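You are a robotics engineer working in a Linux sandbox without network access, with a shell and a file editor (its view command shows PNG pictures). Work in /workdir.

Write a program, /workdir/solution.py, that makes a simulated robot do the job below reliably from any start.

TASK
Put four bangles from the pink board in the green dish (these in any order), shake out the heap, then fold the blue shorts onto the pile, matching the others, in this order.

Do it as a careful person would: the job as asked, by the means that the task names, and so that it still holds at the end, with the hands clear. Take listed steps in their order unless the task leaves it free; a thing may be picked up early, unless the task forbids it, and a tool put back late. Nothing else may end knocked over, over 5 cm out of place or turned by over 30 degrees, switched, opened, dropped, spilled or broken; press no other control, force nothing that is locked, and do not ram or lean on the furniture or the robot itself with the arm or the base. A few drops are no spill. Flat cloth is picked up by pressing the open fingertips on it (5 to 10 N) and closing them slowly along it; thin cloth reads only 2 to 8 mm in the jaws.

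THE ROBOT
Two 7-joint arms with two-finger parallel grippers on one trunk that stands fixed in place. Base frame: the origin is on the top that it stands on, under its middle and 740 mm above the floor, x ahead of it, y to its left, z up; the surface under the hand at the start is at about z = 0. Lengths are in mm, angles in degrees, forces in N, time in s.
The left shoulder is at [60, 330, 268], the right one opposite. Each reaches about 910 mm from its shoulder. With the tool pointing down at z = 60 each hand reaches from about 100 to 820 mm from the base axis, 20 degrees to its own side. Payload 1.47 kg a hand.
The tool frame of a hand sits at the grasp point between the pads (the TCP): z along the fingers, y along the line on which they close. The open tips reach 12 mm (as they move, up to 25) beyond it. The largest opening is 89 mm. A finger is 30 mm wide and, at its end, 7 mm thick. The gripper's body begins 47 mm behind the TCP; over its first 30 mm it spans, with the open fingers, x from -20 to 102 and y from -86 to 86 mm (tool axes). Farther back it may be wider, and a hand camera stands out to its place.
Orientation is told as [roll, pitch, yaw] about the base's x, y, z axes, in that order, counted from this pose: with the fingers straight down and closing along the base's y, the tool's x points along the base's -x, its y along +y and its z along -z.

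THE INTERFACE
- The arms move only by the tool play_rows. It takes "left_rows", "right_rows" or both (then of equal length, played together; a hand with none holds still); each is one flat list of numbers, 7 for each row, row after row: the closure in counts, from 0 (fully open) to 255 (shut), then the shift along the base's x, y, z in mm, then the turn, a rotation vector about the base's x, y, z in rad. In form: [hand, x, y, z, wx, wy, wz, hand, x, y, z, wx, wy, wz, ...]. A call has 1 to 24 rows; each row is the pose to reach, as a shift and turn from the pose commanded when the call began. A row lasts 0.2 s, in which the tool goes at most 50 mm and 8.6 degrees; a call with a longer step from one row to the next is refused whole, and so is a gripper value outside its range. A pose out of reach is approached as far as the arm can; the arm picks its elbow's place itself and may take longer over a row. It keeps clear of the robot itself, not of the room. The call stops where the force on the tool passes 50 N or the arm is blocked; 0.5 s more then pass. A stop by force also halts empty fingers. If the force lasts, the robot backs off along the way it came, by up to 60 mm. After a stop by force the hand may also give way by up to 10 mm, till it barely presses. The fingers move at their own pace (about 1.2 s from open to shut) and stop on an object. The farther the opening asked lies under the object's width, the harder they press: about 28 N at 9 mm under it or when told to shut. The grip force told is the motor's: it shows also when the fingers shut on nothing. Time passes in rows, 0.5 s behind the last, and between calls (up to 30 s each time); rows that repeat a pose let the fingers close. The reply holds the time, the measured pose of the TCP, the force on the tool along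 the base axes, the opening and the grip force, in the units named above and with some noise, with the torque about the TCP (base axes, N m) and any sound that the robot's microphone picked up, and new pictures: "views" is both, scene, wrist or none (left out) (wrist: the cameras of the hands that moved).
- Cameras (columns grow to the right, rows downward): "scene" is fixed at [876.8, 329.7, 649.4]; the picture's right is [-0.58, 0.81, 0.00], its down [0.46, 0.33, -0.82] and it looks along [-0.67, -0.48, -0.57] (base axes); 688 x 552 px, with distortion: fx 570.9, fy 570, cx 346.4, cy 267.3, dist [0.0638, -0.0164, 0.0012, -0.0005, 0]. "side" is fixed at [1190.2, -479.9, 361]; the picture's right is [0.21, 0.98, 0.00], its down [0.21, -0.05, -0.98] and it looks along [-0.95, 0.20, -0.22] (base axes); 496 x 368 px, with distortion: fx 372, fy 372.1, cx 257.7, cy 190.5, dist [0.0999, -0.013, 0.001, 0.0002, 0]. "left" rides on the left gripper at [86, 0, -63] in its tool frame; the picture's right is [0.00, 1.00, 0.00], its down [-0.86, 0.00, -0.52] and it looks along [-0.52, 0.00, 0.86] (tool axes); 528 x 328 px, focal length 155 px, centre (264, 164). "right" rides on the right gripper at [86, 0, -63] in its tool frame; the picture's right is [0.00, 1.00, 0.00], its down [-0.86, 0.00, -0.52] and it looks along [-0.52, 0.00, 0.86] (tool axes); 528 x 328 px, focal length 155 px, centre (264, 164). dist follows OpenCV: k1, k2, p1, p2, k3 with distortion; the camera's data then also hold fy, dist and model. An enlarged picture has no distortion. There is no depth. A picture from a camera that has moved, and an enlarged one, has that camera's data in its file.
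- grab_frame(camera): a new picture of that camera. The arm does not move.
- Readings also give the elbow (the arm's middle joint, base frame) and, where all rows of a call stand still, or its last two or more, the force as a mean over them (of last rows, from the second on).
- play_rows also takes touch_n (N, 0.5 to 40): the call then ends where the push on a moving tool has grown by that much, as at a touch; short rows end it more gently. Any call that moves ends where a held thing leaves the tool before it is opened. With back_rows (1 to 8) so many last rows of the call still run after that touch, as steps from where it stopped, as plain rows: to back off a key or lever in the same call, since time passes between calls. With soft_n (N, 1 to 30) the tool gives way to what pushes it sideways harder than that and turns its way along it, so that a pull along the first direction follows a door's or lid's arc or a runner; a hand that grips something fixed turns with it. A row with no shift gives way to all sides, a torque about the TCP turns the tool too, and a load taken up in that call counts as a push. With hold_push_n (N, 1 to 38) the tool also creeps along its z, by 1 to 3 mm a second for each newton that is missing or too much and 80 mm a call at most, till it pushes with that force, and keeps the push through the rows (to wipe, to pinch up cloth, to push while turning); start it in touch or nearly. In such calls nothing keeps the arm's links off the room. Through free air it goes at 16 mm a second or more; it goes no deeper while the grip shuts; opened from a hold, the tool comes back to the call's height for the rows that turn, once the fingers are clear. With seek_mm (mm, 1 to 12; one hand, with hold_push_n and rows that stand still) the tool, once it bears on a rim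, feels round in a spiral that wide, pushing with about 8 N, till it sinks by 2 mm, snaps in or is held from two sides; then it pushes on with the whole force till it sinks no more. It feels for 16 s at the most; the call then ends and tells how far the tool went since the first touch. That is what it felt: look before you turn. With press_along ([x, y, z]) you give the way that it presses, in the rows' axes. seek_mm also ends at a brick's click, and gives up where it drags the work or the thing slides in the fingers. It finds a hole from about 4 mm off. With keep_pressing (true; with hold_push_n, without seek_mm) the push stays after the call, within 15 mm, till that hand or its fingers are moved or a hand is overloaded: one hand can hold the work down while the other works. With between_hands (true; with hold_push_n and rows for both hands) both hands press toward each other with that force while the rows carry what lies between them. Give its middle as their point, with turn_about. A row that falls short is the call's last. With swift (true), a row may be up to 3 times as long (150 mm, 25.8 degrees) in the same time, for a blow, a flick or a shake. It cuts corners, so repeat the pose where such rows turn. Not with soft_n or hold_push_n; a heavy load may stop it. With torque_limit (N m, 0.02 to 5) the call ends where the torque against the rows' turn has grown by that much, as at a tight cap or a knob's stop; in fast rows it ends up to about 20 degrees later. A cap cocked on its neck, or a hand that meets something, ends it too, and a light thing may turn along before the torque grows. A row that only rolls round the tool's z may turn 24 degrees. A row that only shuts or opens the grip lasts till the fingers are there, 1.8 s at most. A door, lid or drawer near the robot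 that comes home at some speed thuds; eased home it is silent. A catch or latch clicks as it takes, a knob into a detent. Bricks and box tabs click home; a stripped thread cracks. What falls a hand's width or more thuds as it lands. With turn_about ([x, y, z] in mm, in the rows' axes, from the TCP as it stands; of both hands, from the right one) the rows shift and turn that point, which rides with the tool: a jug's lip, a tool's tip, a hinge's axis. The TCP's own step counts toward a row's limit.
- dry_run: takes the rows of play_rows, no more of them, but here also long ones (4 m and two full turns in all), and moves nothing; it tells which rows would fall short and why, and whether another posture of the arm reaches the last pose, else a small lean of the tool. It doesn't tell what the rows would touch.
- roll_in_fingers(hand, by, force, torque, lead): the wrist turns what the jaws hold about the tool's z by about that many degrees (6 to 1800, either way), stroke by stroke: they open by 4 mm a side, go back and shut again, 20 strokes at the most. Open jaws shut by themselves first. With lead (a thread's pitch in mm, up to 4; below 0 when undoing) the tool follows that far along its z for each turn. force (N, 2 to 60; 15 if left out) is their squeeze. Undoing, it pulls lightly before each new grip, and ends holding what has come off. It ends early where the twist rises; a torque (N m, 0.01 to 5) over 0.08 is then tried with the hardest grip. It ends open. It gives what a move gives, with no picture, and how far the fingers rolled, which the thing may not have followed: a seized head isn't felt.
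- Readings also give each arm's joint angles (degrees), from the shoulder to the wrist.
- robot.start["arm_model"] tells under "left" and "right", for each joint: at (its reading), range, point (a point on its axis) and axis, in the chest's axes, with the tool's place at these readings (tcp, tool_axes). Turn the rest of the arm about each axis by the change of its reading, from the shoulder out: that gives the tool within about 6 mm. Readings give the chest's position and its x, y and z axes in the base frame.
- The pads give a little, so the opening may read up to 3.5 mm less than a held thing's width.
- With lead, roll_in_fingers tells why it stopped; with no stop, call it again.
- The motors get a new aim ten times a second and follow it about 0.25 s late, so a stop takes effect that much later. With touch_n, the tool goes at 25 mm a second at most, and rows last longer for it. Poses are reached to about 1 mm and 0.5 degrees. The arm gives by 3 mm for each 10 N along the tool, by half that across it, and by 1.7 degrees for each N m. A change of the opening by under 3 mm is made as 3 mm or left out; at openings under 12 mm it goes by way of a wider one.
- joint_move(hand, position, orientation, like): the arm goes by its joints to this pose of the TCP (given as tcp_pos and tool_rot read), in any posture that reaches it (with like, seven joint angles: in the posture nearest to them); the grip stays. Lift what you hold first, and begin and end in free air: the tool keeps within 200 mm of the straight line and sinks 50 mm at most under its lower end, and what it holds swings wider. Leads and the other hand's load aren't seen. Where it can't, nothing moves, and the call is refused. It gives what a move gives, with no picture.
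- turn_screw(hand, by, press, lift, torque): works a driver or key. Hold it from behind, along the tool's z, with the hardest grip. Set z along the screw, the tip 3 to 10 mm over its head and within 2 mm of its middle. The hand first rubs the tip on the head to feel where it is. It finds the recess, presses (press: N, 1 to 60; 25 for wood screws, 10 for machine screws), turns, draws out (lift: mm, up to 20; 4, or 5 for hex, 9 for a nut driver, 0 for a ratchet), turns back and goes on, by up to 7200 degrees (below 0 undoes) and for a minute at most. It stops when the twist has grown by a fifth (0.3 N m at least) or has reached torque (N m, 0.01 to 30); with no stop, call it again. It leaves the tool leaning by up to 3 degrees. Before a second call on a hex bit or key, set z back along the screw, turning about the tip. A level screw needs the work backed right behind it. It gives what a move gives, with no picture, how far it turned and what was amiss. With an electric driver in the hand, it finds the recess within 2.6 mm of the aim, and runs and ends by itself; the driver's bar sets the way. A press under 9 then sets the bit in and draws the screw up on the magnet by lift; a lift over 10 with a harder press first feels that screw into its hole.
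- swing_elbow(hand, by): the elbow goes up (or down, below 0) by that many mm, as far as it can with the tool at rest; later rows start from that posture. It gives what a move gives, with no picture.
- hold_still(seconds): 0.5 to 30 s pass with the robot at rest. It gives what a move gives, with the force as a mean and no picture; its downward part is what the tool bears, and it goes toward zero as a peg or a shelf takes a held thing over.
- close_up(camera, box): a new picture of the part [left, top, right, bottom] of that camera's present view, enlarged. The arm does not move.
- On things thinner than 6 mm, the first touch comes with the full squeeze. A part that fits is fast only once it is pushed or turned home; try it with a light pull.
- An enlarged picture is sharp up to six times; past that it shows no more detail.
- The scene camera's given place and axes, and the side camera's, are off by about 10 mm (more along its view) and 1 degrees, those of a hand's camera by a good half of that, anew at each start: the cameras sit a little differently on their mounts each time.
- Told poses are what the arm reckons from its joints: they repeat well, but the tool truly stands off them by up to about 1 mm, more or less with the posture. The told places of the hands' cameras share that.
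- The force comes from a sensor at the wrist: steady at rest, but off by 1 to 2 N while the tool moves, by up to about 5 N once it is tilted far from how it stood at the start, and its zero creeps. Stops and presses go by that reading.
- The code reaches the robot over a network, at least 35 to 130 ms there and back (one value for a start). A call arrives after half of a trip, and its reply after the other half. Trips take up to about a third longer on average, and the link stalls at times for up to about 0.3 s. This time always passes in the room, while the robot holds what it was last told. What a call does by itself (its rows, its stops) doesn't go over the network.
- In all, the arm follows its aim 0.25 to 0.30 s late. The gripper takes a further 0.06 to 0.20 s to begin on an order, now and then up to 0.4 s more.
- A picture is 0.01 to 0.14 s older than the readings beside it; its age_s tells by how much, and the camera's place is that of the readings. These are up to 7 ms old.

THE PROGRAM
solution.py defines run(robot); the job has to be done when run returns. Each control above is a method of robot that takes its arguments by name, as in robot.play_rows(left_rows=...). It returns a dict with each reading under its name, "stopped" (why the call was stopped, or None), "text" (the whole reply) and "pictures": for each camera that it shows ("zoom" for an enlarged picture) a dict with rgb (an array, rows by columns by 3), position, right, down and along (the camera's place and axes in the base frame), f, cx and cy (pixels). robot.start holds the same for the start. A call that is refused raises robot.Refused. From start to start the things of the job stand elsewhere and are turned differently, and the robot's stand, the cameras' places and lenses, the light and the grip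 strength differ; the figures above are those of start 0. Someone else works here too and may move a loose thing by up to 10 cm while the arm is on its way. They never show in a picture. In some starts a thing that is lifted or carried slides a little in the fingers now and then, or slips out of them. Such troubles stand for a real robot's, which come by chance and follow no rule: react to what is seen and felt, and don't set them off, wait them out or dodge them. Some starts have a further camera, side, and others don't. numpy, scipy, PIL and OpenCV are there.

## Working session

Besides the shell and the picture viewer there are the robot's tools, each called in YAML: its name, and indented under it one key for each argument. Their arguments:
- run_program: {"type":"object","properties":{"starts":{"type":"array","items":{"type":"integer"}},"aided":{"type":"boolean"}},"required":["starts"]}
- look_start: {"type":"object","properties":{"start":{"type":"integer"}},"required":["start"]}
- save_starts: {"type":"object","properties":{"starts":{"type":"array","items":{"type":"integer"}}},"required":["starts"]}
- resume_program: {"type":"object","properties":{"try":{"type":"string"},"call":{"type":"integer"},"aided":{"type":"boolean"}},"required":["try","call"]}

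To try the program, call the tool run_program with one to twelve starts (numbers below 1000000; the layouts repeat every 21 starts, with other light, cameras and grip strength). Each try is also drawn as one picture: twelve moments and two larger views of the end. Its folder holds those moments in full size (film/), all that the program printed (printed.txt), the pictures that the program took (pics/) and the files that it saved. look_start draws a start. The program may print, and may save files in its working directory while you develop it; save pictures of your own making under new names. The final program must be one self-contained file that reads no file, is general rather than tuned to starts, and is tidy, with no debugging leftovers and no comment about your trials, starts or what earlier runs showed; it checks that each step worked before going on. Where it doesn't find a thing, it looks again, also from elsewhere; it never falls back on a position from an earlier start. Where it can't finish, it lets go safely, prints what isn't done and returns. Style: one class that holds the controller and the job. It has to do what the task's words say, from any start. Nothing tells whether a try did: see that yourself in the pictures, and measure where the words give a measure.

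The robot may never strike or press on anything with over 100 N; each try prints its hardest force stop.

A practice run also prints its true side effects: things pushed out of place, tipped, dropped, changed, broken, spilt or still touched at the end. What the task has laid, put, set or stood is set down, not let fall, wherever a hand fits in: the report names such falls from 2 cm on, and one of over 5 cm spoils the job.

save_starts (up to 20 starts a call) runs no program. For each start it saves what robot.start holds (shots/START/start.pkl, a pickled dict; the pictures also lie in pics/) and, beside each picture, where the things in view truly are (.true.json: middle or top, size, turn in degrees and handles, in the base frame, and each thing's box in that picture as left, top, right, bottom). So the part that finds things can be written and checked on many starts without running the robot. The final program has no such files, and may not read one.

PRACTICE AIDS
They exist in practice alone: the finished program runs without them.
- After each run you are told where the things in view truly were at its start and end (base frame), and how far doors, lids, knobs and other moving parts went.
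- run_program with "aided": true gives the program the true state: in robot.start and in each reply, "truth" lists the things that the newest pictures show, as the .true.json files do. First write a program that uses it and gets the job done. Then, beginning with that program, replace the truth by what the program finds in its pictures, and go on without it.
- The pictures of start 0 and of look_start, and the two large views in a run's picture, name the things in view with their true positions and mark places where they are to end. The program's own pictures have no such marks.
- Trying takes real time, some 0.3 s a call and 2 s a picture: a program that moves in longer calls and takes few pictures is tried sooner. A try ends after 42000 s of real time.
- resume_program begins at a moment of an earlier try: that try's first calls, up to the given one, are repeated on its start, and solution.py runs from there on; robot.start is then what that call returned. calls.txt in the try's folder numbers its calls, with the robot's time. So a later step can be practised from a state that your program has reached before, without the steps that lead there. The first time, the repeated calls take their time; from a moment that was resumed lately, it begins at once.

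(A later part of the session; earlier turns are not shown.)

run_program:
  starts: [0,1,2,3,4,5,6,7,8,9,11,12]
  aided: true

```text
start 0: the program ran to its end; ended at 127 s after 104 calls; force stops 0; side effects: none; picture: runs/024_start0/film.png
truly, at the start (base frame, mm): bangle middle [531.0, -172.0, 14.0], turned 71.0 degrees; keep dish top [488.0, 99.0, 10.0], turned 86.0 degrees; bangle middle [431.0, -35.0, 15.0], turned -94.0 degrees; bangle middle [530.0, -62.0, 15.0], turned 27.0 degrees; bangle middle [430.0, -318.0, 9.0], turned 39.0 degrees; blue denim shorts middle [187.0, -687.0, 33.0], its own corners (two of the hem, then the upper outer ends) [[115.0, -749.0, 1.0], [232.0, -732.0, 1.0], [238.0, -666.0, 3.0], [64.0, -624.0, 6.0]], the middle of its top edge [225.0, -589.0, 1.0], 24% lying open; folded cream shorts middle [245.0, 32.0, 34.0], turned 88.0 degrees; pink board middle [330.0, 19.0, 3.0], turned 86.0 degrees; folded black shorts middle [253.0, 29.0, 15.0], turned 85.0 degrees; green dish middle [488.0, 99.0, 19.0], turned 86.0 degrees
truly, at the end (base frame, mm): bangle middle [521.0, 130.0, 19.0], turned -135.0 degrees; keep dish top [488.0, 99.0, 10.0], turned 86.0 degrees; bangle middle [458.0, 134.0, 19.0], turned 31.0 degrees; bangle middle [517.0, 68.0, 19.0], turned 71.0 degrees; bangle middle [455.0, 72.0, 19.0], turned 39.0 degrees; blue denim shorts middle [187.0, -687.0, 33.0], its own corners (two of the hem, then the upper outer ends) [[115.0, -749.0, 1.0], [232.0, -732.0, 1.0], [238.0, -666.0, 3.0], [64.0, -624.0, 6.0]], the middle of its top edge [225.0, -589.0, 1.0], 24% lying open; yellow small plug middle [341.0, 345.0, 6.0], turned 90.0 degrees; yellow wide plug middle [340.0, 405.0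, 6.0], turned 90.0 degrees; label feeder middle [253.0, -580.0, -232.0], turned 90.0 degrees; white small plug middle [339.0, 459.0, 6.0], turned 90.0 degrees; yellow lead middle [459.0, 375.0, 2.0]; white wide plug middle [340.0, 519.0, 6.0], turned 90.0 degrees; white lead middle [460.0, 489.0, 2.0]
truly, parts that move: pink mailer front wall turns from 90 (shut) to 0 (open) degrees: 0 at the start, 0 to 0 on the way, 0 at the end; pink mailer left front ear turns from 90 (shut) to 0 (open) degrees: -0 at the start, -0 to -0 on the way, -0 at the end; pink mailer right front ear turns from 90 (shut) to 0 (open) degrees: -0 at the start, -0 to -0 on the way, -0 at the end; pink mailer left inner wall turns from 90 (shut) to 0 (open) degrees: 0 at the start, 0 to 0 on the way, 0 at the end; pink mailer left wall top turns from 90 (shut) to 0 (open) degrees: 0 at the start, 0 to 0 on the way, 0 at the end

start 1: the program ran to its end; ended at 288 s after 171 calls; force stops 0; side effects: none; picture: runs/024_start1/film.png
truly, at the start (base frame, mm): bangle middle [553.0, -103.0, 13.0], turned 87.0 degrees; keep dish top [471.0, 159.0, 10.0], turned 89.0 degrees; bangle middle [424.0, -61.0, 15.0], turned -91.0 degrees; bangle middle [507.0, 18.0, 15.0], turned -91.0 degrees; bangle middle [421.0, 22.0, 15.0], turned -91.0 degrees; blue denim shorts middle [241.0, -706.0, 33.0], its own corners (two of the hem, then the upper outer ends) [[173.0, -774.0, 1.0], [288.0, -748.0, 1.0], [290.0, -682.0, 3.0], [114.0, -652.0, 6.0]], the middle of its top edge [272.0, -606.0, 1.0], 24% lying open; folded cream shorts middle [232.0, 80.0, 34.0], turned 90.0 degrees; folded black shorts middle [242.0, 81.0, 15.0], turned 88.0 degrees; pink board middle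 [318.0, 71.0, 3.0], turned 89.0 degrees; green dish middle [471.0, 159.0, 19.0], turned 89.0 degrees
truly, at the end (base frame, mm): bangle middle [503.0, 189.0, 19.0], turned -96.0 degrees; keep dish top [471.0, 159.0, 10.0], turned 89.0 degrees; bangle middle [441.0, 189.0, 19.0], turned -100.0 degrees; bangle middle [502.0, 126.0, 19.0], turned -51.0 degrees; bangle middle [440.0, 127.0, 19.0], turned 82.0 degrees; blue denim shorts middle [251.0, 14.0, 62.0], its own corners (two of the hem, then the upper outer ends) [[228.0, -92.0, 27.0], [189.0, 141.0, 50.0], [100.0, 77.0, 75.0], [66.0, 26.0, 48.0]], the middle of its top edge [104.0, -82.0, 71.0], 28% lying open; folded cream shorts middle [232.0, 80.0, 34.0], turned 90.0 degrees; folded black shorts middle [242.0, 81.0, 15.0], turned 88.0 degrees; yellow small plug middle [341.0, 395.0, 6.0], turned 90.0 degrees; yellow wide plug middle [340.0, 455.0, 6.0], turned 90.0 degrees; pink board middle [318.0, 71.0, 3.0], turned 89.0 degrees; yellow lead middle [459.0, 425.0, 2.0]; white small plug middle [339.0, 509.0, 6.0], turned 90.0 degrees; green dish middle [471.0, 159.0, 19.0], turned 89.0 degrees; white wide plug middle [340.0, 569.0, 6.0], turned 90.0 degrees
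truly, parts that move: pink mailer front wall turns from 90 (shut) to 0 (open) degrees: 0 at the start, 0 to 0 on the way, 0 at the end; pink mailer right front ear turns from 90 (shut) to 0 (open) degrees: -0 at the start, -0 to -0 on the way, -0 at the end; pink mailer left front ear turns from 90 (shut) to 0 (open) degrees: -0 at the start, -0 to -0 on the way, -0 at the end; pink mailer left outer wall turns from 90 (shut) to 0 (open) degrees: 0 at the start, 0 to 0 on the way, 0 at the end; pink mailer left wall top turns from 90 (shut) to 0 (open) degrees: 0 at the start, 0 to 0 on the way, 0 at the end; pink mailer left inner wall turns from 90 (shut) to 0 (open) degrees: 0 at the start, 0 to 0 on the way, 0 at the end

start 2: the program ran to its end; ended at 152 s after 122 calls; force stops 0; side effects: none; picture: runs/024_start2/film.png
truly, at the start (base frame, mm): bangle middle [571.0, -136.0, 15.0], turned -28.0 degrees; keep dish top [486.0, -1.0, 10.0], turned 91.0 degrees; bangle middle [531.0, -223.0, 15.0], turned -89.0 degrees; bangle middle [472.0, -364.0, 9.0], turned -30.0 degrees; bangle middle [439.0, -139.0, 15.0], turned -89.0 degrees; blue denim shorts middle [248.0, -807.0, 33.0], its own corners (two of the hem, then the upper outer ends) [[186.0, -879.0, 1.0], [300.0, -845.0, 1.0], [296.0, -778.0, 3.0], [117.0, -763.0, 6.0]], the middle of its top edge [272.0, -704.0, 1.0], 24% lying open; green dish middle [486.0, -1.0, 19.0], turned 91.0 degrees; pink board middle [335.0, -92.0, 3.0], turned 91.0 degrees; folded cream shorts middle [249.0, -86.0, 34.0], turned 92.0 degrees; folded black shorts middle [259.0, -83.0, 15.0], turned 89.0 degrees
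truly, at the end (base frame, mm): bangle middle [517.0, 32.0, 19.0], turned -128.0 degrees; keep dish top [486.0, -1.0, 10.0], turned 91.0 degrees; bangle middle [455.0, 31.0, 19.0], turned -26.0 degrees; bangle middle [455.0, -32.0, 19.0], turned -98.0 degrees; bangle middle [517.0, -32.0, 19.0], turned -30.0 degrees; blue denim shorts middle [248.0, -807.0, 33.0], its own corners (two of the hem, then the upper outer ends) [[186.0, -879.0, 1.0], [300.0, -845.0, 1.0], [296.0, -778.0, 3.0], [117.0, -763.0, 6.0]], the middle of its top edge [272.0, -704.0, 1.0], 24% lying open; yellow wide plug middle [340.0, 355.0, 6.0], turned 90.0 degrees; yellow small plug middle [341.0, 295.0, 6.0], turned 90.0 degrees; white small plug middle [339.0, 409.0, 6.0], turned 90.0 degrees; yellow lead middle [459.0, 325.0, 2.0]; white wide plug middle [340.0, 469.0, 6.0], turned 90.0 degrees; white lead middle [460.0, 439.0, 2.0]; wiring chart middle [100.0, 610.0, 172.0], turned 90.0 degrees
truly, parts that move: pink mailer left front ear turns from 90 (shut) to 0 (open) degrees: -0 at the start, -0 to -0 on the way, -0 at the end; pink mailer front wall turns from 90 (shut) to 0 (open) degrees: 0 at the start, 0 to 0 on the way, 0 at the end; pink mailer right front ear turns from 90 (shut) to 0 (open) degrees: -0 at the start, -0 to -0 on the way, -0 at the end

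start 3: the program ran to its end; ended at 218 s after 143 calls; force stops 0; side effects: none; picture: runs/024_start3/film.png
truly, at the start (base frame, mm): bangle middle [527.0, -122.0, 15.0], turned 119.0 degrees; keep dish top [482.0, 121.0, 10.0], turned 87.0 degrees; bangle middle [543.0, -23.0, 15.0], turned 15.0 degrees; bangle middle [427.0, -14.0, 15.0], turned -93.0 degrees; bangle middle [426.0, -96.0, 15.0], turned -93.0 degrees; blue denim shorts middle [143.0, -727.0, 33.0], its own corners (two of the hem, then the upper outer ends) [[99.0, -812.0, 2.0], [201.0, -752.0, 1.0], [182.0, -689.0, 3.0], [5.0, -715.0, 6.0]], the middle of its top edge [142.0, -622.0, 1.0], 24% lying open; green dish middle [482.0, 121.0, 19.0], turned 87.0 degrees; pink board middle [326.0, 40.0, 3.0], turned 87.0 degrees; folded cream shorts middle [241.0, 52.0, 34.0], turned 88.0 degrees; folded black shorts middle [249.0, 50.0, 15.0], turned 85.0 degrees
truly, at the end (base frame, mm): bangle middle [517.0, 150.0, 19.0], turned 16.0 degrees; keep dish top [482.0, 121.0, 10.0], turned 87.0 degrees; bangle middle [454.0, 154.0, 19.0], turned -91.0 degrees; bangle middle [513.0, 88.0, 19.0], turned 119.0 degrees; bangle middle [451.0, 92.0, 19.0], turned -49.0 degrees; blue denim shorts middle [426.0, -361.0, 2.0], its own corners (two of the hem, then the upper outer ends) [[621.0, -547.0, 19.0], [643.0, -129.0, -78.0], [221.0, -159.0, 17.0], [170.0, -506.0, 16.0]], the middle of its top edge [203.0, -339.0, 2.0], 77% lying open; folded cream shorts middle [241.0, 52.0, 34.0], turned 88.0 degrees; pink board middle [326.0, 40.0, 3.0], turned 87.0 degrees; green dish middle [482.0, 121.0, 19.0], turned 87.0 degrees; folded black shorts middle [249.0, 50.0,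 15.0], turned 85.0 degrees; yellow small plug middle [341.0, 395.0, 6.0], turned 90.0 degrees; yellow lead middle [459.0, 425.0, 2.0]; yellow wide plug middle [340.0, 455.0, 6.0], turned 90.0 degrees

start 4: the program ran to its end; ended at 185 s after 137 calls; force stops 0; side effects: none; picture: runs/024_start4/film.png
truly, at the start (base frame, mm): bangle middle [429.0, -249.0, 9.0], turned 140.0 degrees; keep dish top [464.0, 177.0, 10.0], turned 94.0 degrees; bangle middle [521.0, -43.0, 15.0], turned -86.0 degrees; bangle middle [425.0, 36.0, 15.0], turned -86.0 degrees; bangle middle [547.0, 45.0, 15.0], turned -112.0 degrees; blue denim shorts middle [115.0, -661.0, 33.0], its own corners (two of the hem, then the upper outer ends) [[43.0, -723.0, 1.0], [160.0, -706.0, 1.0], [166.0, -640.0, 3.0], [-8.0, -598.0, 6.0]], the middle of its top edge [153.0, -563.0, 1.0], 24% lying open; folded cream shorts middle [232.0, 79.0, 34.0], turned 95.0 degrees; folded black shorts middle [241.0, 85.0, 15.0], turned 92.0 degrees; pink board middle [318.0, 77.0, 3.0], turned 94.0 degrees; green dish middle [464.0, 177.0, 19.0], turned 94.0 degrees
truly, at the end (base frame, mm): bangle middle [501.0, 203.0, 19.0], turned -135.0 degrees; keep dish top [464.0, 177.0, 10.0], turned 94.0 degrees; bangle middle [443.0, 210.0, 19.0], turned -111.0 degrees; bangle middle [505.0, 153.0, 29.0], turned -84.0 degrees; bangle middle [443.0, 147.0, 19.0], turned 150.0 degrees; blue denim shorts middle [455.0, -359.0, -2.0], its own corners (two of the hem, then the upper outer ends) [[649.0, -567.0, -19.0], [641.0, -144.0, -102.0], [256.0, -162.0, 23.0], [202.0, -506.0, 15.0]], the middle of its top edge [242.0, -324.0, 2.0], 72% lying open; folded cream shorts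 middle [232.0, 79.0, 34.0], turned 95.0 degrees; pink board middle [318.0, 77.0, 3.0], turned 94.0 degrees; green dish middle [464.0, 177.0, 19.0], turned 94.0 degrees; folded black shorts middle [241.0, 85.0, 15.0], turned 92.0 degrees; yellow small plug middle [341.0, 395.0, 6.0], turned 90.0 degrees; yellow lead middle [459.0, 425.0, 2.0]; yellow wide plug middle [340.0, 455.0, 6.0], turned 90.0 degrees
truly, parts that move: pink mailer front wall turns from 90 (shut) to 0 (open) degrees: 0 at the start, 0 to 0 on the way, 0 at the end; pink mailer right front ear turns from 90 (shut) to 0 (open) degrees: -0 at the start, -0 to -0 on the way, -0 at the end; pink mailer left front ear turns from 90 (shut) to 0 (open) degrees: -0 at the start, -0 to -0 on the way, -0 at the end; pink mailer right outer wall turns from 90 (shut) to 0 (open) degrees: 0 at the start, 0 to 0 on the way, 0 at the end; pink mailer left inner wall turns from 90 (shut) to 0 (open) degrees: 0 at the start, 0 to 0 on the way, 0 at the end; pink mailer left wall top turns from 90 (shut) to 0 (open) degrees: 0 at the start, 0 to 0 on the way, 0 at the end; pink mailer left outer wall turns from 90 (shut) to 0 (open) degrees: 0 at the start, 0 to 0 on the way, 0 at the end

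start 5: the program ran to its end; ended at 214 s after 135 calls; force stops 0; side effects: none; picture: runs/024_start5/film.png
truly, at the start (base frame, mm): bangle middle [516.0, 38.0, 15.0], turned -89.0 degrees; keep dish top [477.0, 178.0, 10.0], turned 91.0 degrees; bangle middle [522.0, -45.0, 15.0], turned -89.0 degrees; bangle middle [401.0, -269.0, 9.0], turned 169.0 degrees; bangle middle [430.0, 39.0, 15.0], turned -89.0 degrees; blue denim shorts middle [173.0, -789.0, 27.0], its own corners (two of the hem, then the upper outer ends) [[86.0, -826.0, -1.0], [205.0, -830.0, -14.0], [229.0, -781.0, 3.0], [72.0, -692.0, 6.0]], the middle of its top edge [237.0, -703.0, 1.0], 23% lying open; folded cream shorts middle [240.0, 92.0, 34.0], turned 92.0 degrees; pink board middle [326.0, 86.0, 3.0], turned 91.0 degrees; folded black shorts middle [249.0, 95.0, 15.0], turned 89.0 degrees; green dish middle [477.0, 178.0, 19.0], turned 91.0 degrees
truly, at the end (base frame, mm): bangle middle [508.0, 210.0, 19.0], turned -91.0 degrees; keep dish top [477.0, 178.0, 10.0], turned 91.0 degrees; bangle middle [444.0, 209.0, 19.0], turned -83.0 degrees; bangle middle [509.0, 148.0, 19.0], turned -88.0 degrees; bangle middle [446.0, 147.0, 19.0], turned 175.0 degrees; blue denim shorts middle [430.0, -352.0, 2.0], its own corners (two of the hem, then the upper outer ends) [[638.0, -517.0, -9.0], [639.0, -90.0, -70.0], [209.0, -165.0, 15.0], [185.0, -519.0, 9.0]], the middle of its top edge [203.0, -356.0, 2.0], 77% lying open; folded cream shorts middle [240.0, 92.0, 34.0], turned 92.0 degrees; pink board middle [326.0, 86.0, 3.0], turned 91.0 degrees; folded black shorts middle [249.0, 95.0, 15.0], turned 89.0 degrees; green dish middle [477.0, 178.0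, 19.0], turned 91.0 degrees; yellow small plug middle [341.0, 395.0, 6.0], turned 90.0 degrees; yellow lead middle [459.0, 425.0, 2.0]; yellow wide plug middle [340.0, 455.0, 6.0], turned 90.0 degrees
truly, parts that move: pink mailer front wall turns from 90 (shut) to 0 (open) degrees: 0 at the start, 0 to 0 on the way, 0 at the end; pink mailer right front ear turns from 90 (shut) to 0 (open) degrees: -0 at the start, -0 to -0 on the way, -0 at the end; pink mailer left front ear turns from 90 (shut) to 0 (open) degrees: -0 at the start, -0 to -0 on the way, -0 at the end; pink mailer right outer wall turns from 90 (shut) to 0 (open) degrees: 0 at the start, 0 to 0 on the way, 0 at the end; pink mailer left inner wall turns from 90 (shut) to 0 (open) degrees: 0 at the start, 0 to 0 on the way, 0 at the end; pink mailer left wall top turns from 90 (shut) to 0 (open) degrees: 0 at the start, 0 to 0 on the way, 0 at the end; pink mailer left outer wall turns from 90 (shut) to 0 (open) degrees: 0 at the start, 0 to 0 on the way, 0 at the end

start 6: the program ran to its end; ended at 199 s after 139 calls; force stops 0; side effects: none; picture: runs/024_start6/film.png
truly, at the start (base frame, mm): bangle middle [564.0, 55.0, 15.0], turned 175.0 degrees; keep dish top [479.0, 171.0, 10.0], turned 93.0 degrees; bangle middle [533.0, -49.0, 15.0], turned -87.0 degrees; bangle middle [414.0, -273.0, 9.0], turned -2.0 degrees; bangle middle [438.0, 31.0, 15.0], turned -87.0 degrees; blue denim shorts middle [98.0, -720.0, 33.0], its own corners (two of the hem, then the upper outer ends) [[54.0, -805.0, 1.0], [156.0, -746.0, 1.0], [138.0, -682.0, 3.0], [-40.0, -708.0, 6.0]], the middle of its top edge [97.0, -615.0, 1.0], 24% lying open; pink board middle [331.0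, 74.0, 3.0], turned 93.0 degrees; green dish middle [479.0, 171.0, 19.0], turned 93.0 degrees; folded cream shorts middle [245.0, 77.0, 34.0], turned 94.0 degrees; folded black shorts middle [254.0, 83.0, 15.0], turned 91.0 degrees
truly, at the end (base frame, mm): bangle middle [507.0, 204.0, 19.0], turned 175.0 degrees; keep dish top [479.0, 171.0, 10.0], turned 93.0 degrees; bangle middle [445.0, 200.0, 19.0], turned -80.0 degrees; bangle middle [511.0, 142.0, 19.0], turned -90.0 degrees; bangle middle [449.0, 138.0, 19.0], turned 8.0 degrees; blue denim shorts middle [429.0, -367.0, 2.0], its own corners (two of the hem, then the upper outer ends) [[625.0, -580.0, 1.0], [646.0, -136.0, -75.0], [221.0, -165.0, 8.0], [174.0, -508.0, 7.0]], the middle of its top edge [209.0, -349.0, 2.0], 79% lying open; folded cream shorts middle [245.0, 77.0, 34.0], turned 94.0 degrees; pink board middle [331.0, 74.0, 3.0], turned 93.0 degrees; folded black shorts middle [254.0, 83.0, 15.0], turned 91.0 degrees; green dish middle [479.0, 171.0, 19.0], turned 93.0 degrees; yellow small plug middle [341.0, 395.0, 6.0], turned 90.0 degrees; yellow lead middle [459.0, 425.0, 2.0]; yellow wide plug middle [340.0, 455.0, 6.0], turned 90.0 degrees
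truly, parts that move: pink mailer front wall turns from 90 (shut) to 0 (open) degrees: 0 at the start, 0 to 0 on the way, 0 at the end; pink mailer right front ear turns from 90 (shut) to 0 (open) degrees: -0 at the start, -0 to -0 on the way, -0 at the end; pink mailer left front ear turns from 90 (shut) to 0 (open) degrees: -0 at the start, -0 to -0 on the way, -0 at the end; pink mailer left inner wall turns from 90 (shut) to 0 (open) degrees: 0 at the start, 0 to 0 on the way, 0 at the end; pink mailer left wall top turns from 90 (shut) to 0 (open) degrees: 0 at the start, 0 to 0 on the way, 0 at the end; pink mailer left outer wall turns from 90 (shut) to 0 (open) degrees: 0 at the start, 0 to 0 on the way, 0 at the end

start 7: the program ran to its end; ended at 347 s after 195 calls; force stops 0; side effects: none; picture: runs/024_start7/film.png
truly, at the start (base frame, mm): bangle middle [428.0, -74.0, 15.0], turned -92.0 degrees; keep dish top [480.0, 144.0, 10.0], turned 88.0 degrees; bangle middle [536.0, -79.0, 15.0], turned 91.0 degrees; bangle middle [427.0, 8.0, 15.0], turned -92.0 degrees; bangle middle [526.0, 16.0, 15.0], turned -70.0 degrees; blue denim shorts middle [166.0, -776.0, 30.0], its own corners (two of the hem, then the upper outer ends) [[79.0, -813.0, 2.0], [196.0, -830.0, -5.0], [221.0, -770.0, 3.0], [67.0, -679.0, 6.0]], the middle of its top edge [232.0, -693.0, 1.0], 24% lying open; green dish middle [480.0, 144.0, 19.0], turned 88.0 degrees; pink board middle [325.0, 60.0, 3.0], turned 88.0 degrees; folded cream shorts middle [240.0, 70.0, 34.0], turned 89.0 degrees; folded black shorts middle [249.0, 70.0, 15.0], turned 87.0 degrees
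truly, at the end (base frame, mm): bangle middle [515.0, 173.0, 19.0], turned -70.0 degrees; keep dish top [480.0, 144.0, 10.0], turned 88.0 degrees; bangle middle [453.0, 177.0, 19.0], turned -105.0 degrees; bangle middle [512.0, 110.0, 19.0], turned -48.0 degrees; bangle middle [449.0, 113.0, 19.0], turned 91.0 degrees; blue denim shorts middle [246.0, 7.0, 59.0], its own corners (two of the hem, then the upper outer ends) [[147.0, 37.0, 45.0], [212.0, 185.0, 56.0], [104.0, 76.0, 69.0], [75.0, 12.0, 45.0]], the middle of its top edge [109.0, -90.0, 63.0], 31% lying open; folded cream shorts middle [240.0, 70.0, 34.0], turned 89.0 degrees; folded black shorts middle [249.0, 70.0, 15.0], turned 87.0 degrees; yellow small plug middle [341.0, 395.0, 6.0], turned 90.0 degrees; yellow wide plug middle [340.0, 455.0, 6.0], turned 90.0 degrees; pink board middle [325.0, 60.0, 3.0], turned 88.0 degrees; yellow lead middle [459.0, 425.0, 2.0]; white small plug middle [339.0, 509.0, 6.0], turned 90.0 degrees; green dish middle [480.0, 144.0, 19.0], turned 88.0 degrees; white wide plug middle [340.0, 569.0, 6.0], turned 90.0 degrees
truly, parts that move: pink mailer front wall turns from 90 (shut) to 0 (open) degrees: 0 at the start, 0 to 0 on the way, 0 at the end; pink mailer left front ear turns from 90 (shut) to 0 (open) degrees: -0 at the start, -0 to -0 on the way, -0 at the end; pink mailer right front ear turns from 90 (shut) to 0 (open) degrees: -0 at the start, -0 to -0 on the way, -0 at the end

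start 8: the program ran to its end; ended at 232 s after 142 calls; force stops 0; side effects: none; picture: runs/024_start8/film.png
truly, at the start (base frame, mm): bangle middle [426.0, -56.0, 15.0], turned -84.0 degrees; keep dish top [459.0, 86.0, 10.0], turned 96.0 degrees; bangle middle [517.0, -38.0, 15.0], turned -74.0 degrees; bangle middle [544.0, -143.0, 15.0], turned 36.0 degrees; bangle middle [395.0, -342.0, 9.0], turned -135.0 degrees; blue denim shorts middle [107.0, -794.0, 33.0], its own corners (two of the hem, then the upper outer ends) [[29.0, -850.0, 1.0], [147.0, -843.0, 1.0], [159.0, -777.0, 3.0], [-11.0, -721.0, 6.0]], the middle of its top edge [153.0, -700.0, 1.0], 24% lying open; folded cream shorts middle [232.0, -22.0, 34.0], turned 98.0 degrees; folded black shorts middle [240.0, -19.0, 15.0], turned 95.0 degrees; pink board middle [318.0, -20.0, 3.0], turned 96.0 degrees; green dish middle [459.0, 86.0, 19.0], turned 96.0 degrees
truly, at the end (base frame, mm): bangle middle [486.0, 122.0, 19.0], turned -90.0 degrees; keep dish top [459.0, 86.0, 10.0], turned 96.0 degrees; bangle middle [424.0, 114.0, 19.0], turned -83.0 degrees; bangle middle [494.0, 60.0, 19.0], turned 39.0 degrees; bangle middle [432.0, 52.0, 19.0], turned -137.0 degrees; blue denim shorts middle [386.0, -346.0, 12.0], its own corners (two of the hem, then the upper outer ends) [[393.0, -463.0, 7.0], [625.0, -414.0, -51.0], [585.0, -222.0, 29.0], [253.0, -112.0, 50.0]], the middle of its top edge [426.0, -165.0, 12.0], 57% lying open; green dish middle [459.0, 86.0, 19.0], turned 96.0 degrees; folded cream shorts middle [232.0, -22.0, 34.0], turned 98.0 degrees; pink board middle [318.0, -20.0, 3.0], turned 96.0 degrees; yellow small plug middle [341.0, 295.0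, 6.0], turned 90.0 degrees; folded black shorts middle [240.0, -19.0, 15.0], turned 95.0 degrees; yellow wide plug middle [340.0, 355.0, 6.0], turned 90.0 degrees; yellow lead middle [459.0, 325.0, 2.0]; white small plug middle [339.0, 409.0, 6.0], turned 90.0 degrees; white lead middle [460.0, 439.0, 2.0]; white wide plug middle [340.0, 469.0, 6.0], turned 90.0 degrees

start 9: the program ran to its end; ended at 195 s after 126 calls; force stops 0; side effects: none; picture: runs/024_start9/film.png
truly, at the start (base frame, mm): bangle middle [518.0, -243.0, 9.0], turned 116.0 degrees; keep dish top [462.0, 159.0, 10.0], turned 94.0 degrees; bangle middle [425.0, 18.0, 15.0], turned -86.0 degrees; bangle middle [550.0, -99.0, 13.0], turned -110.0 degrees; bangle middle [511.0, 22.0, 15.0], turned -86.0 degrees; blue denim shorts middle [197.0, -739.0, 33.0], its own corners (two of the hem, then the upper outer ends) [[130.0, -808.0, 2.0], [245.0, -780.0, 1.0], [246.0, -714.0, 3.0], [69.0, -688.0, 6.0]], the middle of its top edge [226.0, -639.0, 1.0], 24% lying open; folded cream shorts middle [232.0, 58.0, 34.0], turned 96.0 degrees; folded black shorts middle [240.0, 63.0, 15.0], turned 93.0 degrees; pink board middle [318.0, 58.0, 3.0], turned 94.0 degrees; green dish middle [462.0, 159.0, 19.0], turned 94.0 degrees
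truly, at the end (base frame, mm): bangle middle [492.0, 195.0, 19.0], turned -85.0 degrees; keep dish top [462.0, 159.0, 10.0], turned 94.0 degrees; bangle middle [429.0, 189.0, 19.0], turned -84.0 degrees; bangle middle [497.0, 132.0, 19.0], turned -106.0 degrees; bangle middle [434.0, 128.0, 19.0], turned 118.0 degrees; blue denim shorts middle [422.0, -357.0, 4.0], its own corners (two of the hem, then the upper outer ends) [[626.0, -567.0, 15.0], [643.0, -165.0, -59.0], [213.0, -160.0, 18.0], [170.0, -505.0, 13.0]], the middle of its top edge [195.0, -332.0, 2.0], 77% lying open; folded cream shorts middle [232.0, 58.0, 34.0], turned 96.0 degrees; pink board middle [318.0, 58.0, 3.0], turned 94.0 degrees; green dish middle [462.0, 159.0, 19.0], turned 94.0 degrees; folded black shorts middle [240.0, 63.0, 15.0], turned 93.0 degrees; yellow small plug middle [341.0, 395.0, 6.0], turned 90.0 degrees; yellow lead middle [459.0, 425.0, 2.0]; yellow wide plug middle [340.0, 455.0, 6.0], turned 90.0 degrees
truly, parts that move: pink mailer front wall turns from 90 (shut) to 0 (open) degrees: 0 at the start, 0 to 0 on the way, 0 at the end; pink mailer right front ear turns from 90 (shut) to 0 (open) degrees: -0 at the start, -0 to -0 on the way, -0 at the end; pink mailer left front ear turns from 90 (shut) to 0 (open) degrees: -0 at the start, -0 to -0 on the way, -0 at the end; pink mailer left inner wall turns from 90 (shut) to 0 (open) degrees: 0 at the start, 0 to 0 on the way, 0 at the end; pink mailer left outer wall turns from 90 (shut) to 0 (open) degrees: 0 at the start, 0 to 0 on the way, 0 at the end

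start 11: the program ran to its end; ended at 206 s after 158 calls; force stops 0; side effects: denim shorts is still touched; picture: runs/024_start11/film.png
truly, at the start (base frame, mm): bangle middle [462.0, -340.0, 9.0], turned 117.0 degrees; keep dish top [461.0, 50.0, 10.0], turned 93.0 degrees; bangle middle [547.0, -88.0, 15.0], turned -128.0 degrees; bangle middle [421.0, -91.0, 15.0], turned -87.0 degrees; bangle middle [550.0, -183.0, 15.0], turned -141.0 degrees; blue denim shorts middle [230.0, -821.0, 33.0], its own corners (two of the hem, then the upper outer ends) [[180.0, -903.0, 1.0], [286.0, -851.0, 1.0], [272.0, -786.0, 3.0], [93.0, -800.0, 6.0]], the middle of its top edge [236.0, -717.0, 1.0], 24% lying open; folded cream shorts middle [229.0, -47.0, 34.0], turned 95.0 degrees; pink board middle [315.0, -49.0, 3.0], turned 93.0 degrees; green dish middle [461.0, 50.0, 19.0], turned 93.0 degrees; folded black shorts middle [237.0, -41.0, 15.0], turned 92.0 degrees
truly, at the end (base frame, mm): bangle middle [491.0, 86.0, 19.0], turned -132.0 degrees; keep dish top [461.0, 50.0, 10.0], turned 93.0 degrees; bangle middle [429.0, 81.0, 19.0], turned -131.0 degrees; bangle middle [497.0, 23.0, 19.0], turned -140.0 degrees; bangle middle [433.0, 18.0, 19.0], turned 120.0 degrees; blue denim shorts middle [366.0, -431.0, 299.0], its own corners (two of the hem, then the upper outer ends) [[351.0, -409.0, 172.0], [370.0, -543.0, 3.0], [310.0, -334.0, 291.0], [334.0, -390.0, 598.0]], the middle of its top edge [299.0, -395.0, 403.0], 15% lying open; pink board middle [315.0, -49.0, 3.0], turned 93.0 degrees; folded cream shorts middle [229.0, -47.0, 34.0], turned 95.0 degrees; folded black shorts middle [237.0, -41.0, 15.0], turned 92.0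 degrees; green dish middle [461.0, 50.0, 19.0], turned 93.0 degrees
truly, parts that move: pink mailer front wall turns from 90 (shut) to 0 (open) degrees: 0 at the start, 0 to 0 on the way, 0 at the end; pink mailer left front ear turns from 90 (shut) to 0 (open) degrees: -0 at the start, -0 to -0 on the way, -0 at the end; pink mailer right front ear turns from 90 (shut) to 0 (open) degrees: -0 at the start, -0 to -0 on the way, -0 at the end

start 12: the program ran to its end; ended at 203 s after 157 calls; force stops 0; side effects: denim shorts is still touched; picture: runs/024_start12/film.png
truly, at the start (base frame, mm): bangle middle [531.0, -229.0, 15.0], turned 29.0 degrees; keep dish top [495.0, 10.0, 10.0], turned 88.0 degrees; bangle middle [419.0, -339.0, 9.0], turned -60.0 degrees; bangle middle [582.0, -120.0, 15.0], turned -165.0 degrees; bangle middle [442.0, -126.0, 15.0], turned -92.0 degrees; blue denim shorts middle [220.0, -822.0, 33.0], its own corners (two of the hem, then the upper outer ends) [[132.0, -859.0, 1.0], [249.0, -879.0, 1.0], [275.0, -817.0, 3.0], [122.0, -725.0, 6.0]], the middle of its top edge [287.0, -741.0, 1.0], 24% lying open; folded cream shorts middle [254.0, -65.0, 34.0], turned 90.0 degrees; folded black shorts middle [264.0, -65.0, 15.0], turned 87.0 degrees; pink board middle [340.0, -75.0, 3.0], turned 88.0 degrees; green dish middle [495.0, 10.0, 19.0], turned 88.0 degrees
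truly, at the end (base frame, mm): bangle middle [526.0, 40.0, 19.0], turned -128.0 degrees; keep dish top [495.0, 10.0, 10.0], turned 88.0 degrees; bangle middle [463.0, 41.0, 19.0], turned -154.0 degrees; bangle middle [525.0, -23.0, 19.0], turned 23.0 degrees; bangle middle [463.0, -21.0, 19.0], turned -59.0 degrees; blue denim shorts middle [362.0, -440.0, 310.0], its own corners (two of the hem, then the upper outer ends) [[330.0, -406.0, 183.0], [331.0, -541.0, 2.0], [359.0, -335.0, 282.0], [363.0, -389.0, 610.0]], the middle of its top edge [345.0, -384.0, 441.0], 15% lying open; pink board middle [340.0, -75.0, 3.0], turned 88.0 degrees; folded cream shorts middle [255.0, -65.0, 34.0], turned 90.0 degrees; folded black shorts middle [264.0, -65.0, 15.0], turned 87.0 degrees; green dish middle [495.0, 10.0, 19.0], turned 88.0 degrees
```

```bash
cd /workdir; for s in 0 2 11 12 8; do echo "== $s"; grep -v "jaws (\|^  dish" runs/024_start$s/log.txt | cut -c1-190 | grep -v '^    \|File "'; done
```

```text
== 0
  joint_move right [8, -26, 41, 113, 8, 75, 36] -> [9, -6, 14, 128, 17, 52, -67] None
  mount [-1.2 -2.8  1.8 -0.2  0.2  0.2] cpu 0.4
  rings err [[0, 4], [-2, 4], [1, 2], [3, 3]] pile err ([-5, 2], np.float64(-0.4))
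store_bangles #87 t=100 | l p[330, 330, 380] f[0, 0, 0] g88.8/0 q[22, -40, -13, 125, -8, 94, -109] | r p[439, 53, 170] f[0, 0, 0] g88.8/0 q[18, 9, 28, 122, -7, 36, 5]
  joint_move right [-6, -51, -40, 114, -22, 96, -42] -> [-82, -23, -7, 120, 11, 83, -90] None
  corners [(2.19, [212, -168], 141), (2.13, [-7, 1], -2), (0.52, [52, -193], 65)]
  corners [(0.23, [25, -158], -12), (0.21, [199, 57], -70), (0.18, [44, -204], 71)]
  corners [(1.72, [208, -28], -162), (0.72, [-42, -31], -35), (0.54, [176, -171], 130)]
pick_corner #104 t=127 | l p[330, 330, 380] f[0, 0, -1] g88.8/0 q[22, -40, -13, 125, -8, 94, -109] | r p[238, -663, 150] f[0, 0, 0] g88.8/0 q[-106, -16, 44, 143, 14, 50, 89]
fold_shorts #104 t=127 | l p[330, 330, 380] f[0, 0, -1] g88.8/0 q[22, -40, -13, 125, -8, 94, -109] | r p[238, -663, 150] f[0, 0, 0] g88.8/0 q[-106, -16, 44, 143, 14, 50, 89]
RuntimeError: no corner of the shorts can be taken

== 2
  joint_move right [106, -40, -79, 97, -39, 91, -151] -> [26, -40, -1, 142, -13, 70, 59] None
  mount [-0.6 -4.  -2.9 -0.3 -0.2  0.1] cpu 0.4
  rings err [[3, 3], [1, 3], [1, 1], [4, 2]] pile err ([-4, 7], np.float64(-0.5))
  joint_move right [54, -8, -30, 128, 10, 51, -62] -> [42, -4, -4, 137, 0, 34, 0] None
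  rings err [[45, -13]] pile err ([-4, 7], np.float64(-0.7))
store_bangles #104 t=122 | l p[331, 330, 380] f[0, 0, 0] g88.7/0 q[4, -39, -3, 125, -2, 93, -118] | r p[433, -43, 170] f[0, 0, 0] g88.7/0 q[37, -4, 1, 136, 0, 34, 0]
  joint_move right [8, -61, -41, 113, -32, 103, -31] -> [-71, 3, -12, 97, 15, 79, -86] None
  corners [(2.26, [236, -136], 149), (2.11, [-6, -2], 8), (0.4, [78, -185], 74)]
  corners [(0.64, [48, -150], -2), (0.18, [246, 85], -140), (0.17, [189, 87], -60)]
  corners [(1.31, [202, -144], 139), (0.39, [208, 17], -152), (0.27, [-36, -39], -26)]
pick_corner #122 t=152 | l p[331, 330, 380] f[0, 0, 0] g88.7/0 q[4, -39, -3, 125, -2, 93, -118] | r p[291, -883, 151] f[0, 0, 0] g88.7/0 q[-45, 32, -28, 90, 17, 62, 143]
fold_shorts #122 t=152 | l p[331, 330, 380] f[0, 0, 0] g88.7/0 q[4, -39, -3, 125, -2, 93, -118] | r p[291, -883, 151] f[0, 0, 0] g88.7/0 q[-45, 32, -28, 90, 17, 62, 143]
RuntimeError: no corner of the shorts can be taken

== 11
  joint_move right [-34, 35, 47, 81, -26, 75, -165] -> [26, -40, 0, 142, -13, 70, 59] None
  mount [ 0.6  1.5 -1.3  0.   0.6 -0.8] cpu 0.4
  rings err [[1, 4], [2, 3], [0, 4], [2, 3]] pile err ([-3, 4], np.float64(-0.6))
store_bangles #92 t=106 | l p[331, 329, 379] f[0, 0, 0] g88.8/0 q[9, -39, -6, 126, -4, 93, -115] | r p[401, 1, 170] f[0, 0, 0] g88.8/0 q[54, -3, -10, 135, -2, 34, 1]
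  joint_move right [21, -70, -40, 111, -40, 111, -22] -> [-80, 5, -5, 95, 14, 79, -88] None
  corners [(2.19, [-5, 0], 17), (1.7, [251, -95], 171), (1.2, [259, -13], -175)]
  corners [(2.2, [-5, -1], 17), (1.34, [122, 100], -126), (1.04, [106, -202], 77)]
   weak [(7.2, 11.5)]
   weak [(7.2, 11.4)]
   weak [(7.2, 11.7)]
   weak [(7.2, 11.5)]
  squeezed from z[26] in 24.8s #107 t=147 | r p[123, -792, 28] f[1, 0, 7] g7.2/12 q[-77, 19, -6, 130, 4, 31, -102]
pick_corner #107 t=147 | l p[331, 329, 379] f[0, 0, 0] g88.8/0 q[9, -39, -6, 126, -4, 93, -115] | r p[123, -792, 28] f[1, 0, 7] g7.2/12 q[-77, 19, -6, 130, 4, 31, -102]
hang #108 t=150 | l p[331, 329, 379] f[0, 0, 0] g88.8/0 q[9, -39, -6, 126, -4, 93, -115] | r p[299, -604, 447] f[0, 0, -2] g6.5/9 q[-66, -18, 13, 98, 4, 100, -19]
  W2 [425, -334, 235] true [342.0, -327.0, 287.0]
  W2 False true [292.0, -364.0, 288.0]
  W2 False true [368.0, -311.0, 291.0]
  W2 [275, -391, 261] true [281.0, -379.0, 288.0]
  W2 False true [310.0, -334.0, 291.0]
take_free_corner #158 t=206 | l p[420, -199, 300] f[0, 0, 0] g88.8/0 q[-8, 101, 121, 106, 82, -42, -176] | r p[350, -420, 625] f[0, 0, -3] g3.6/28 q[-71, -28, 19, 76, 29, 114, 37]
fold_shorts #158 t=206 | l p[420, -199, 300] f[0, 0, 0] g88.8/0 q[-8, 101, 121, 106, 82, -42, -176] | r p[350, -420, 625] f[0, 0, -3] g3.6/28 q[-71, -28, 19, 76, 29, 114, 37]
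RuntimeError: the waistband's other end was not caught

== 12
  joint_move right [-35, 36, 49, 81, -27, 75, -164] -> [26, -40, 0, 142, -13, 70, 59] None
  mount [ -7.3   1.3 -14.    0.   -0.1  -0.5] cpu 0.4
  rings err [[1, 3], [3, 1], [1, 0], [2, -3]] pile err ([-5, 5], np.float64(-1.0))
store_bangles #87 t=100 | l p[331, 329, 380] f[0, 0, 0] g88.9/0 q[9, -39, -6, 125, -4, 94, -115] | r p[442, -32, 170] f[0, 0, 0] g88.9/0 q[44, -2, -5, 133, -1, 34, 1]
  joint_move right [13, -64, -41, 111, -34, 106, -28] -> [-85, 3, -2, 92, 14, 84, -88] None
  corners [(2.2, [-5, 1], -19), (1.23, [153, -220], 120), (0.47, [-13, -203], 40)]
  corners [(2.33, [-8, 2], -19), (1.18, [-39, -234], 42), (0.9, [164, 5], -162)]
   weak [(6.8, 10.1)]
   weak [(6.8, 10.2)]
   weak [(6.8, 10.1)]
   weak [(6.8, 9.6)]
  squeezed from z[27] in 24.8s #102 t=140 | r p[148, -736, 29] f[0, -1, 7] g6.8/10 q[-82, 12, 4, 141, -2, 27, -57]
pick_corner #102 t=140 | l p[331, 329, 380] f[0, 0, 0] g88.9/0 q[9, -39, -6, 125, -4, 94, -115] | r p[148, -736, 29] f[0, -1, 7] g6.8/10 q[-82, 12, 4, 141, -2, 27, -57]
hang #103 t=144 | l p[331, 329, 380] f[0, 0, 0] g88.9/0 q[9, -39, -6, 125, -4, 94, -115] | r p[299, -576, 447] f[0, 0, -2] g4.6/28 q[-75, -23, 20, 102, 8, 100, -3]
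  W2 [336, -318, 267] true [385.0, -349.0, 280.0]
  squeezed from z[279] in 2.4s #115 t=164 | l p[337, -329, 279] f[0, 2, 1] g0.0/20 q[9, 88, 102, 108, 39, -37, -123]
  opening #115 t=164 | l p[337, -329, 279] f[0, 2, 1] g0.0/20 q[9, 88, 102, 108, 39, -37, -123]
  W2 [425, -367, 271] true [386.0, -349.0, 281.0]
  W2 False true [323.0, -351.0, 285.0]
  W2 False true [319.0, -353.0, 284.0]
  W2 False true [359.0, -335.0, 282.0]
take_free_corner #157 t=203 | l p[420, -199, 300] f[0, 2, 0] g88.9/0 q[-8, 101, 121, 106, 81, -42, -175] | r p[350, -419, 625] f[0, 0, -3] g3.4/28 q[-80, -30, 22, 75, 33, 117, 45]
fold_shorts #157 t=203 | l p[420, -199, 300] f[0, 2, 0] g88.9/0 q[-8, 101, 121, 106, 81, -42, -175] | r p[350, -419, 625] f[0, 0, -3] g3.4/28 q[-80, -30, 22, 75, 33, 117, 45]
RuntimeError: the waistband's other end was not caught

== 8
  joint_move right [-35, 36, 49, 81, -27, 75, -164] -> [26, -40, 0, 142, -13, 70, 59] None
  mount [ 6.6 -0.2  1.2 -0.6  0.1 -0.5] cpu 0.4
  rings err [[-1, 2], [0, 2], [0, 2], [1, 1]] pile err ([-5, 1], np.float64(-0.6))
store_bangles #95 t=111 | l p[330, 330, 380] f[0, 0, 0] g88.8/0 q[8, -39, -5, 126, -3, 94, -116] | r p[401, 35, 170] f[0, 0, 0] g88.8/0 q[44, 1, 3, 130, 0, 34, 0]
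  joint_move right [14, -65, -41, 111, -36, 107, -27] -> [-89, 0, -11, 97, 14, 86, -102] None
  corners [(2.12, [197, -187], 136), (2.06, [-7, -1], -8), (1.07, [229, 32], -123)]
  corners [(1.48, [195, -187], 128), (0.42, [252, 25], -153), (0.24, [202, 39], -74)]
   weak [(6.8, 12.9)]
   weak [(6.8, 13.0)]
   weak [(6.8, 13.1)]
   weak [(6.8, 12.4)]
  squeezed from z[27] in 25.1s #111 t=157 | r p[162, -881, 30] f[-1, -2, 7] g6.8/12 q[-72, 33, -8, 107, 7, 40, 148]
pick_corner #111 t=157 | l p[330, 330, 380] f[0, 0, 0] g88.8/0 q[8, -39, -5, 126, -3, 94, -116] | r p[162, -881, 30] f[-1, -2, 7] g6.8/12 q[-72, 33, -8, 107, 7, 40, 148]
hang #112 t=161 | l p[330, 330, 380] f[0, 0, 0] g88.8/0 q[8, -39, -5, 126, -3, 94, -116] | r p[300, -649, 446] f[0, 0, -3] g6.4/12 q[-52, -11, -1, 92, 0, 99, 106]
  W2 [368, -335, 260] true [388.0, -477.0, 166.0]
   weak [(6.8, 12.0)]
   weak [(6.8, 12.7)]
   weak [(6.8, 12.2)]
   weak [(6.8, 12.9)]
  squeezed from z[272] in 26.0s #127 t=203 | l p[367, -348, 272] f[2, 2, -1] g6.8/13 q[6, 72, 86, 100, 40, -9, -111]
take_free_corner #127 t=203 | l p[367, -348, 272] f[2, 2, -1] g6.8/13 q[6, 72, 86, 100, 40, -9, -111] | r p[350, -420, 624] f[0, 0, -4] g6.4/12 q[-36, -25, 5, 77, 14, 109, 61]
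stretch_and_shake #134 t=213 | l p[420, -280, 529] f[2, -2, -2] g6.8/13 q[29, 27, 36, 57, 11, 57, -36] | r p[420, -649, 530] f[0, 3, -2] g6.4/11 q[-23, -16, -17, 94, 1, 72, -41]
  lay 0 300
  opening #136 t=220 | l p[211, -152, 85] f[2, 1, -1] g7.2/13 q[24, 23, 53, 149, 26, -26, -49] | r p[209, -518, 43] f[1, 0, 0] g6.0/11 q[-38, -23, -19, 175, -15, 27, -77]
  joint_move left [-96, 31, 161, 161, 4, 9, -29] -> [35, -24, 0, 132, 0, 72, 5] None
lay_open #140 t=230 | l p[350, 130, 280] f[0, 0, 0] g88.4/0 q[35, -24, 0, 132, 0, 72, 5] | r p[250, -538, 192] f[0, 0, 0] g50.4/0 q[-34, -37, -13, 155, -8, 62, -75]
  open None
   flat own [[393, -463, 7], [625, -414, -51], [585, -222, 29], [253, -112, 50]] neck [426, -165, 12] open 0.57 top 67.0 box [[610, -527, 17], [587, -219, 9], [249, -109, 57], [182, -539, 2]
fold_shorts #142 t=232 | l p[350, 130, 280] f[0, 0, 0] g88.4/0 q[35, -24, 0, 132, 0, 72, 5] | r p[315, -381, 440] f[0, 0, 0] g88.8/0 q[-36, -50, 10, 124, 14, 93, -27]
Traceback (most recent call last):
RuntimeError: the shorts do not lie open
```

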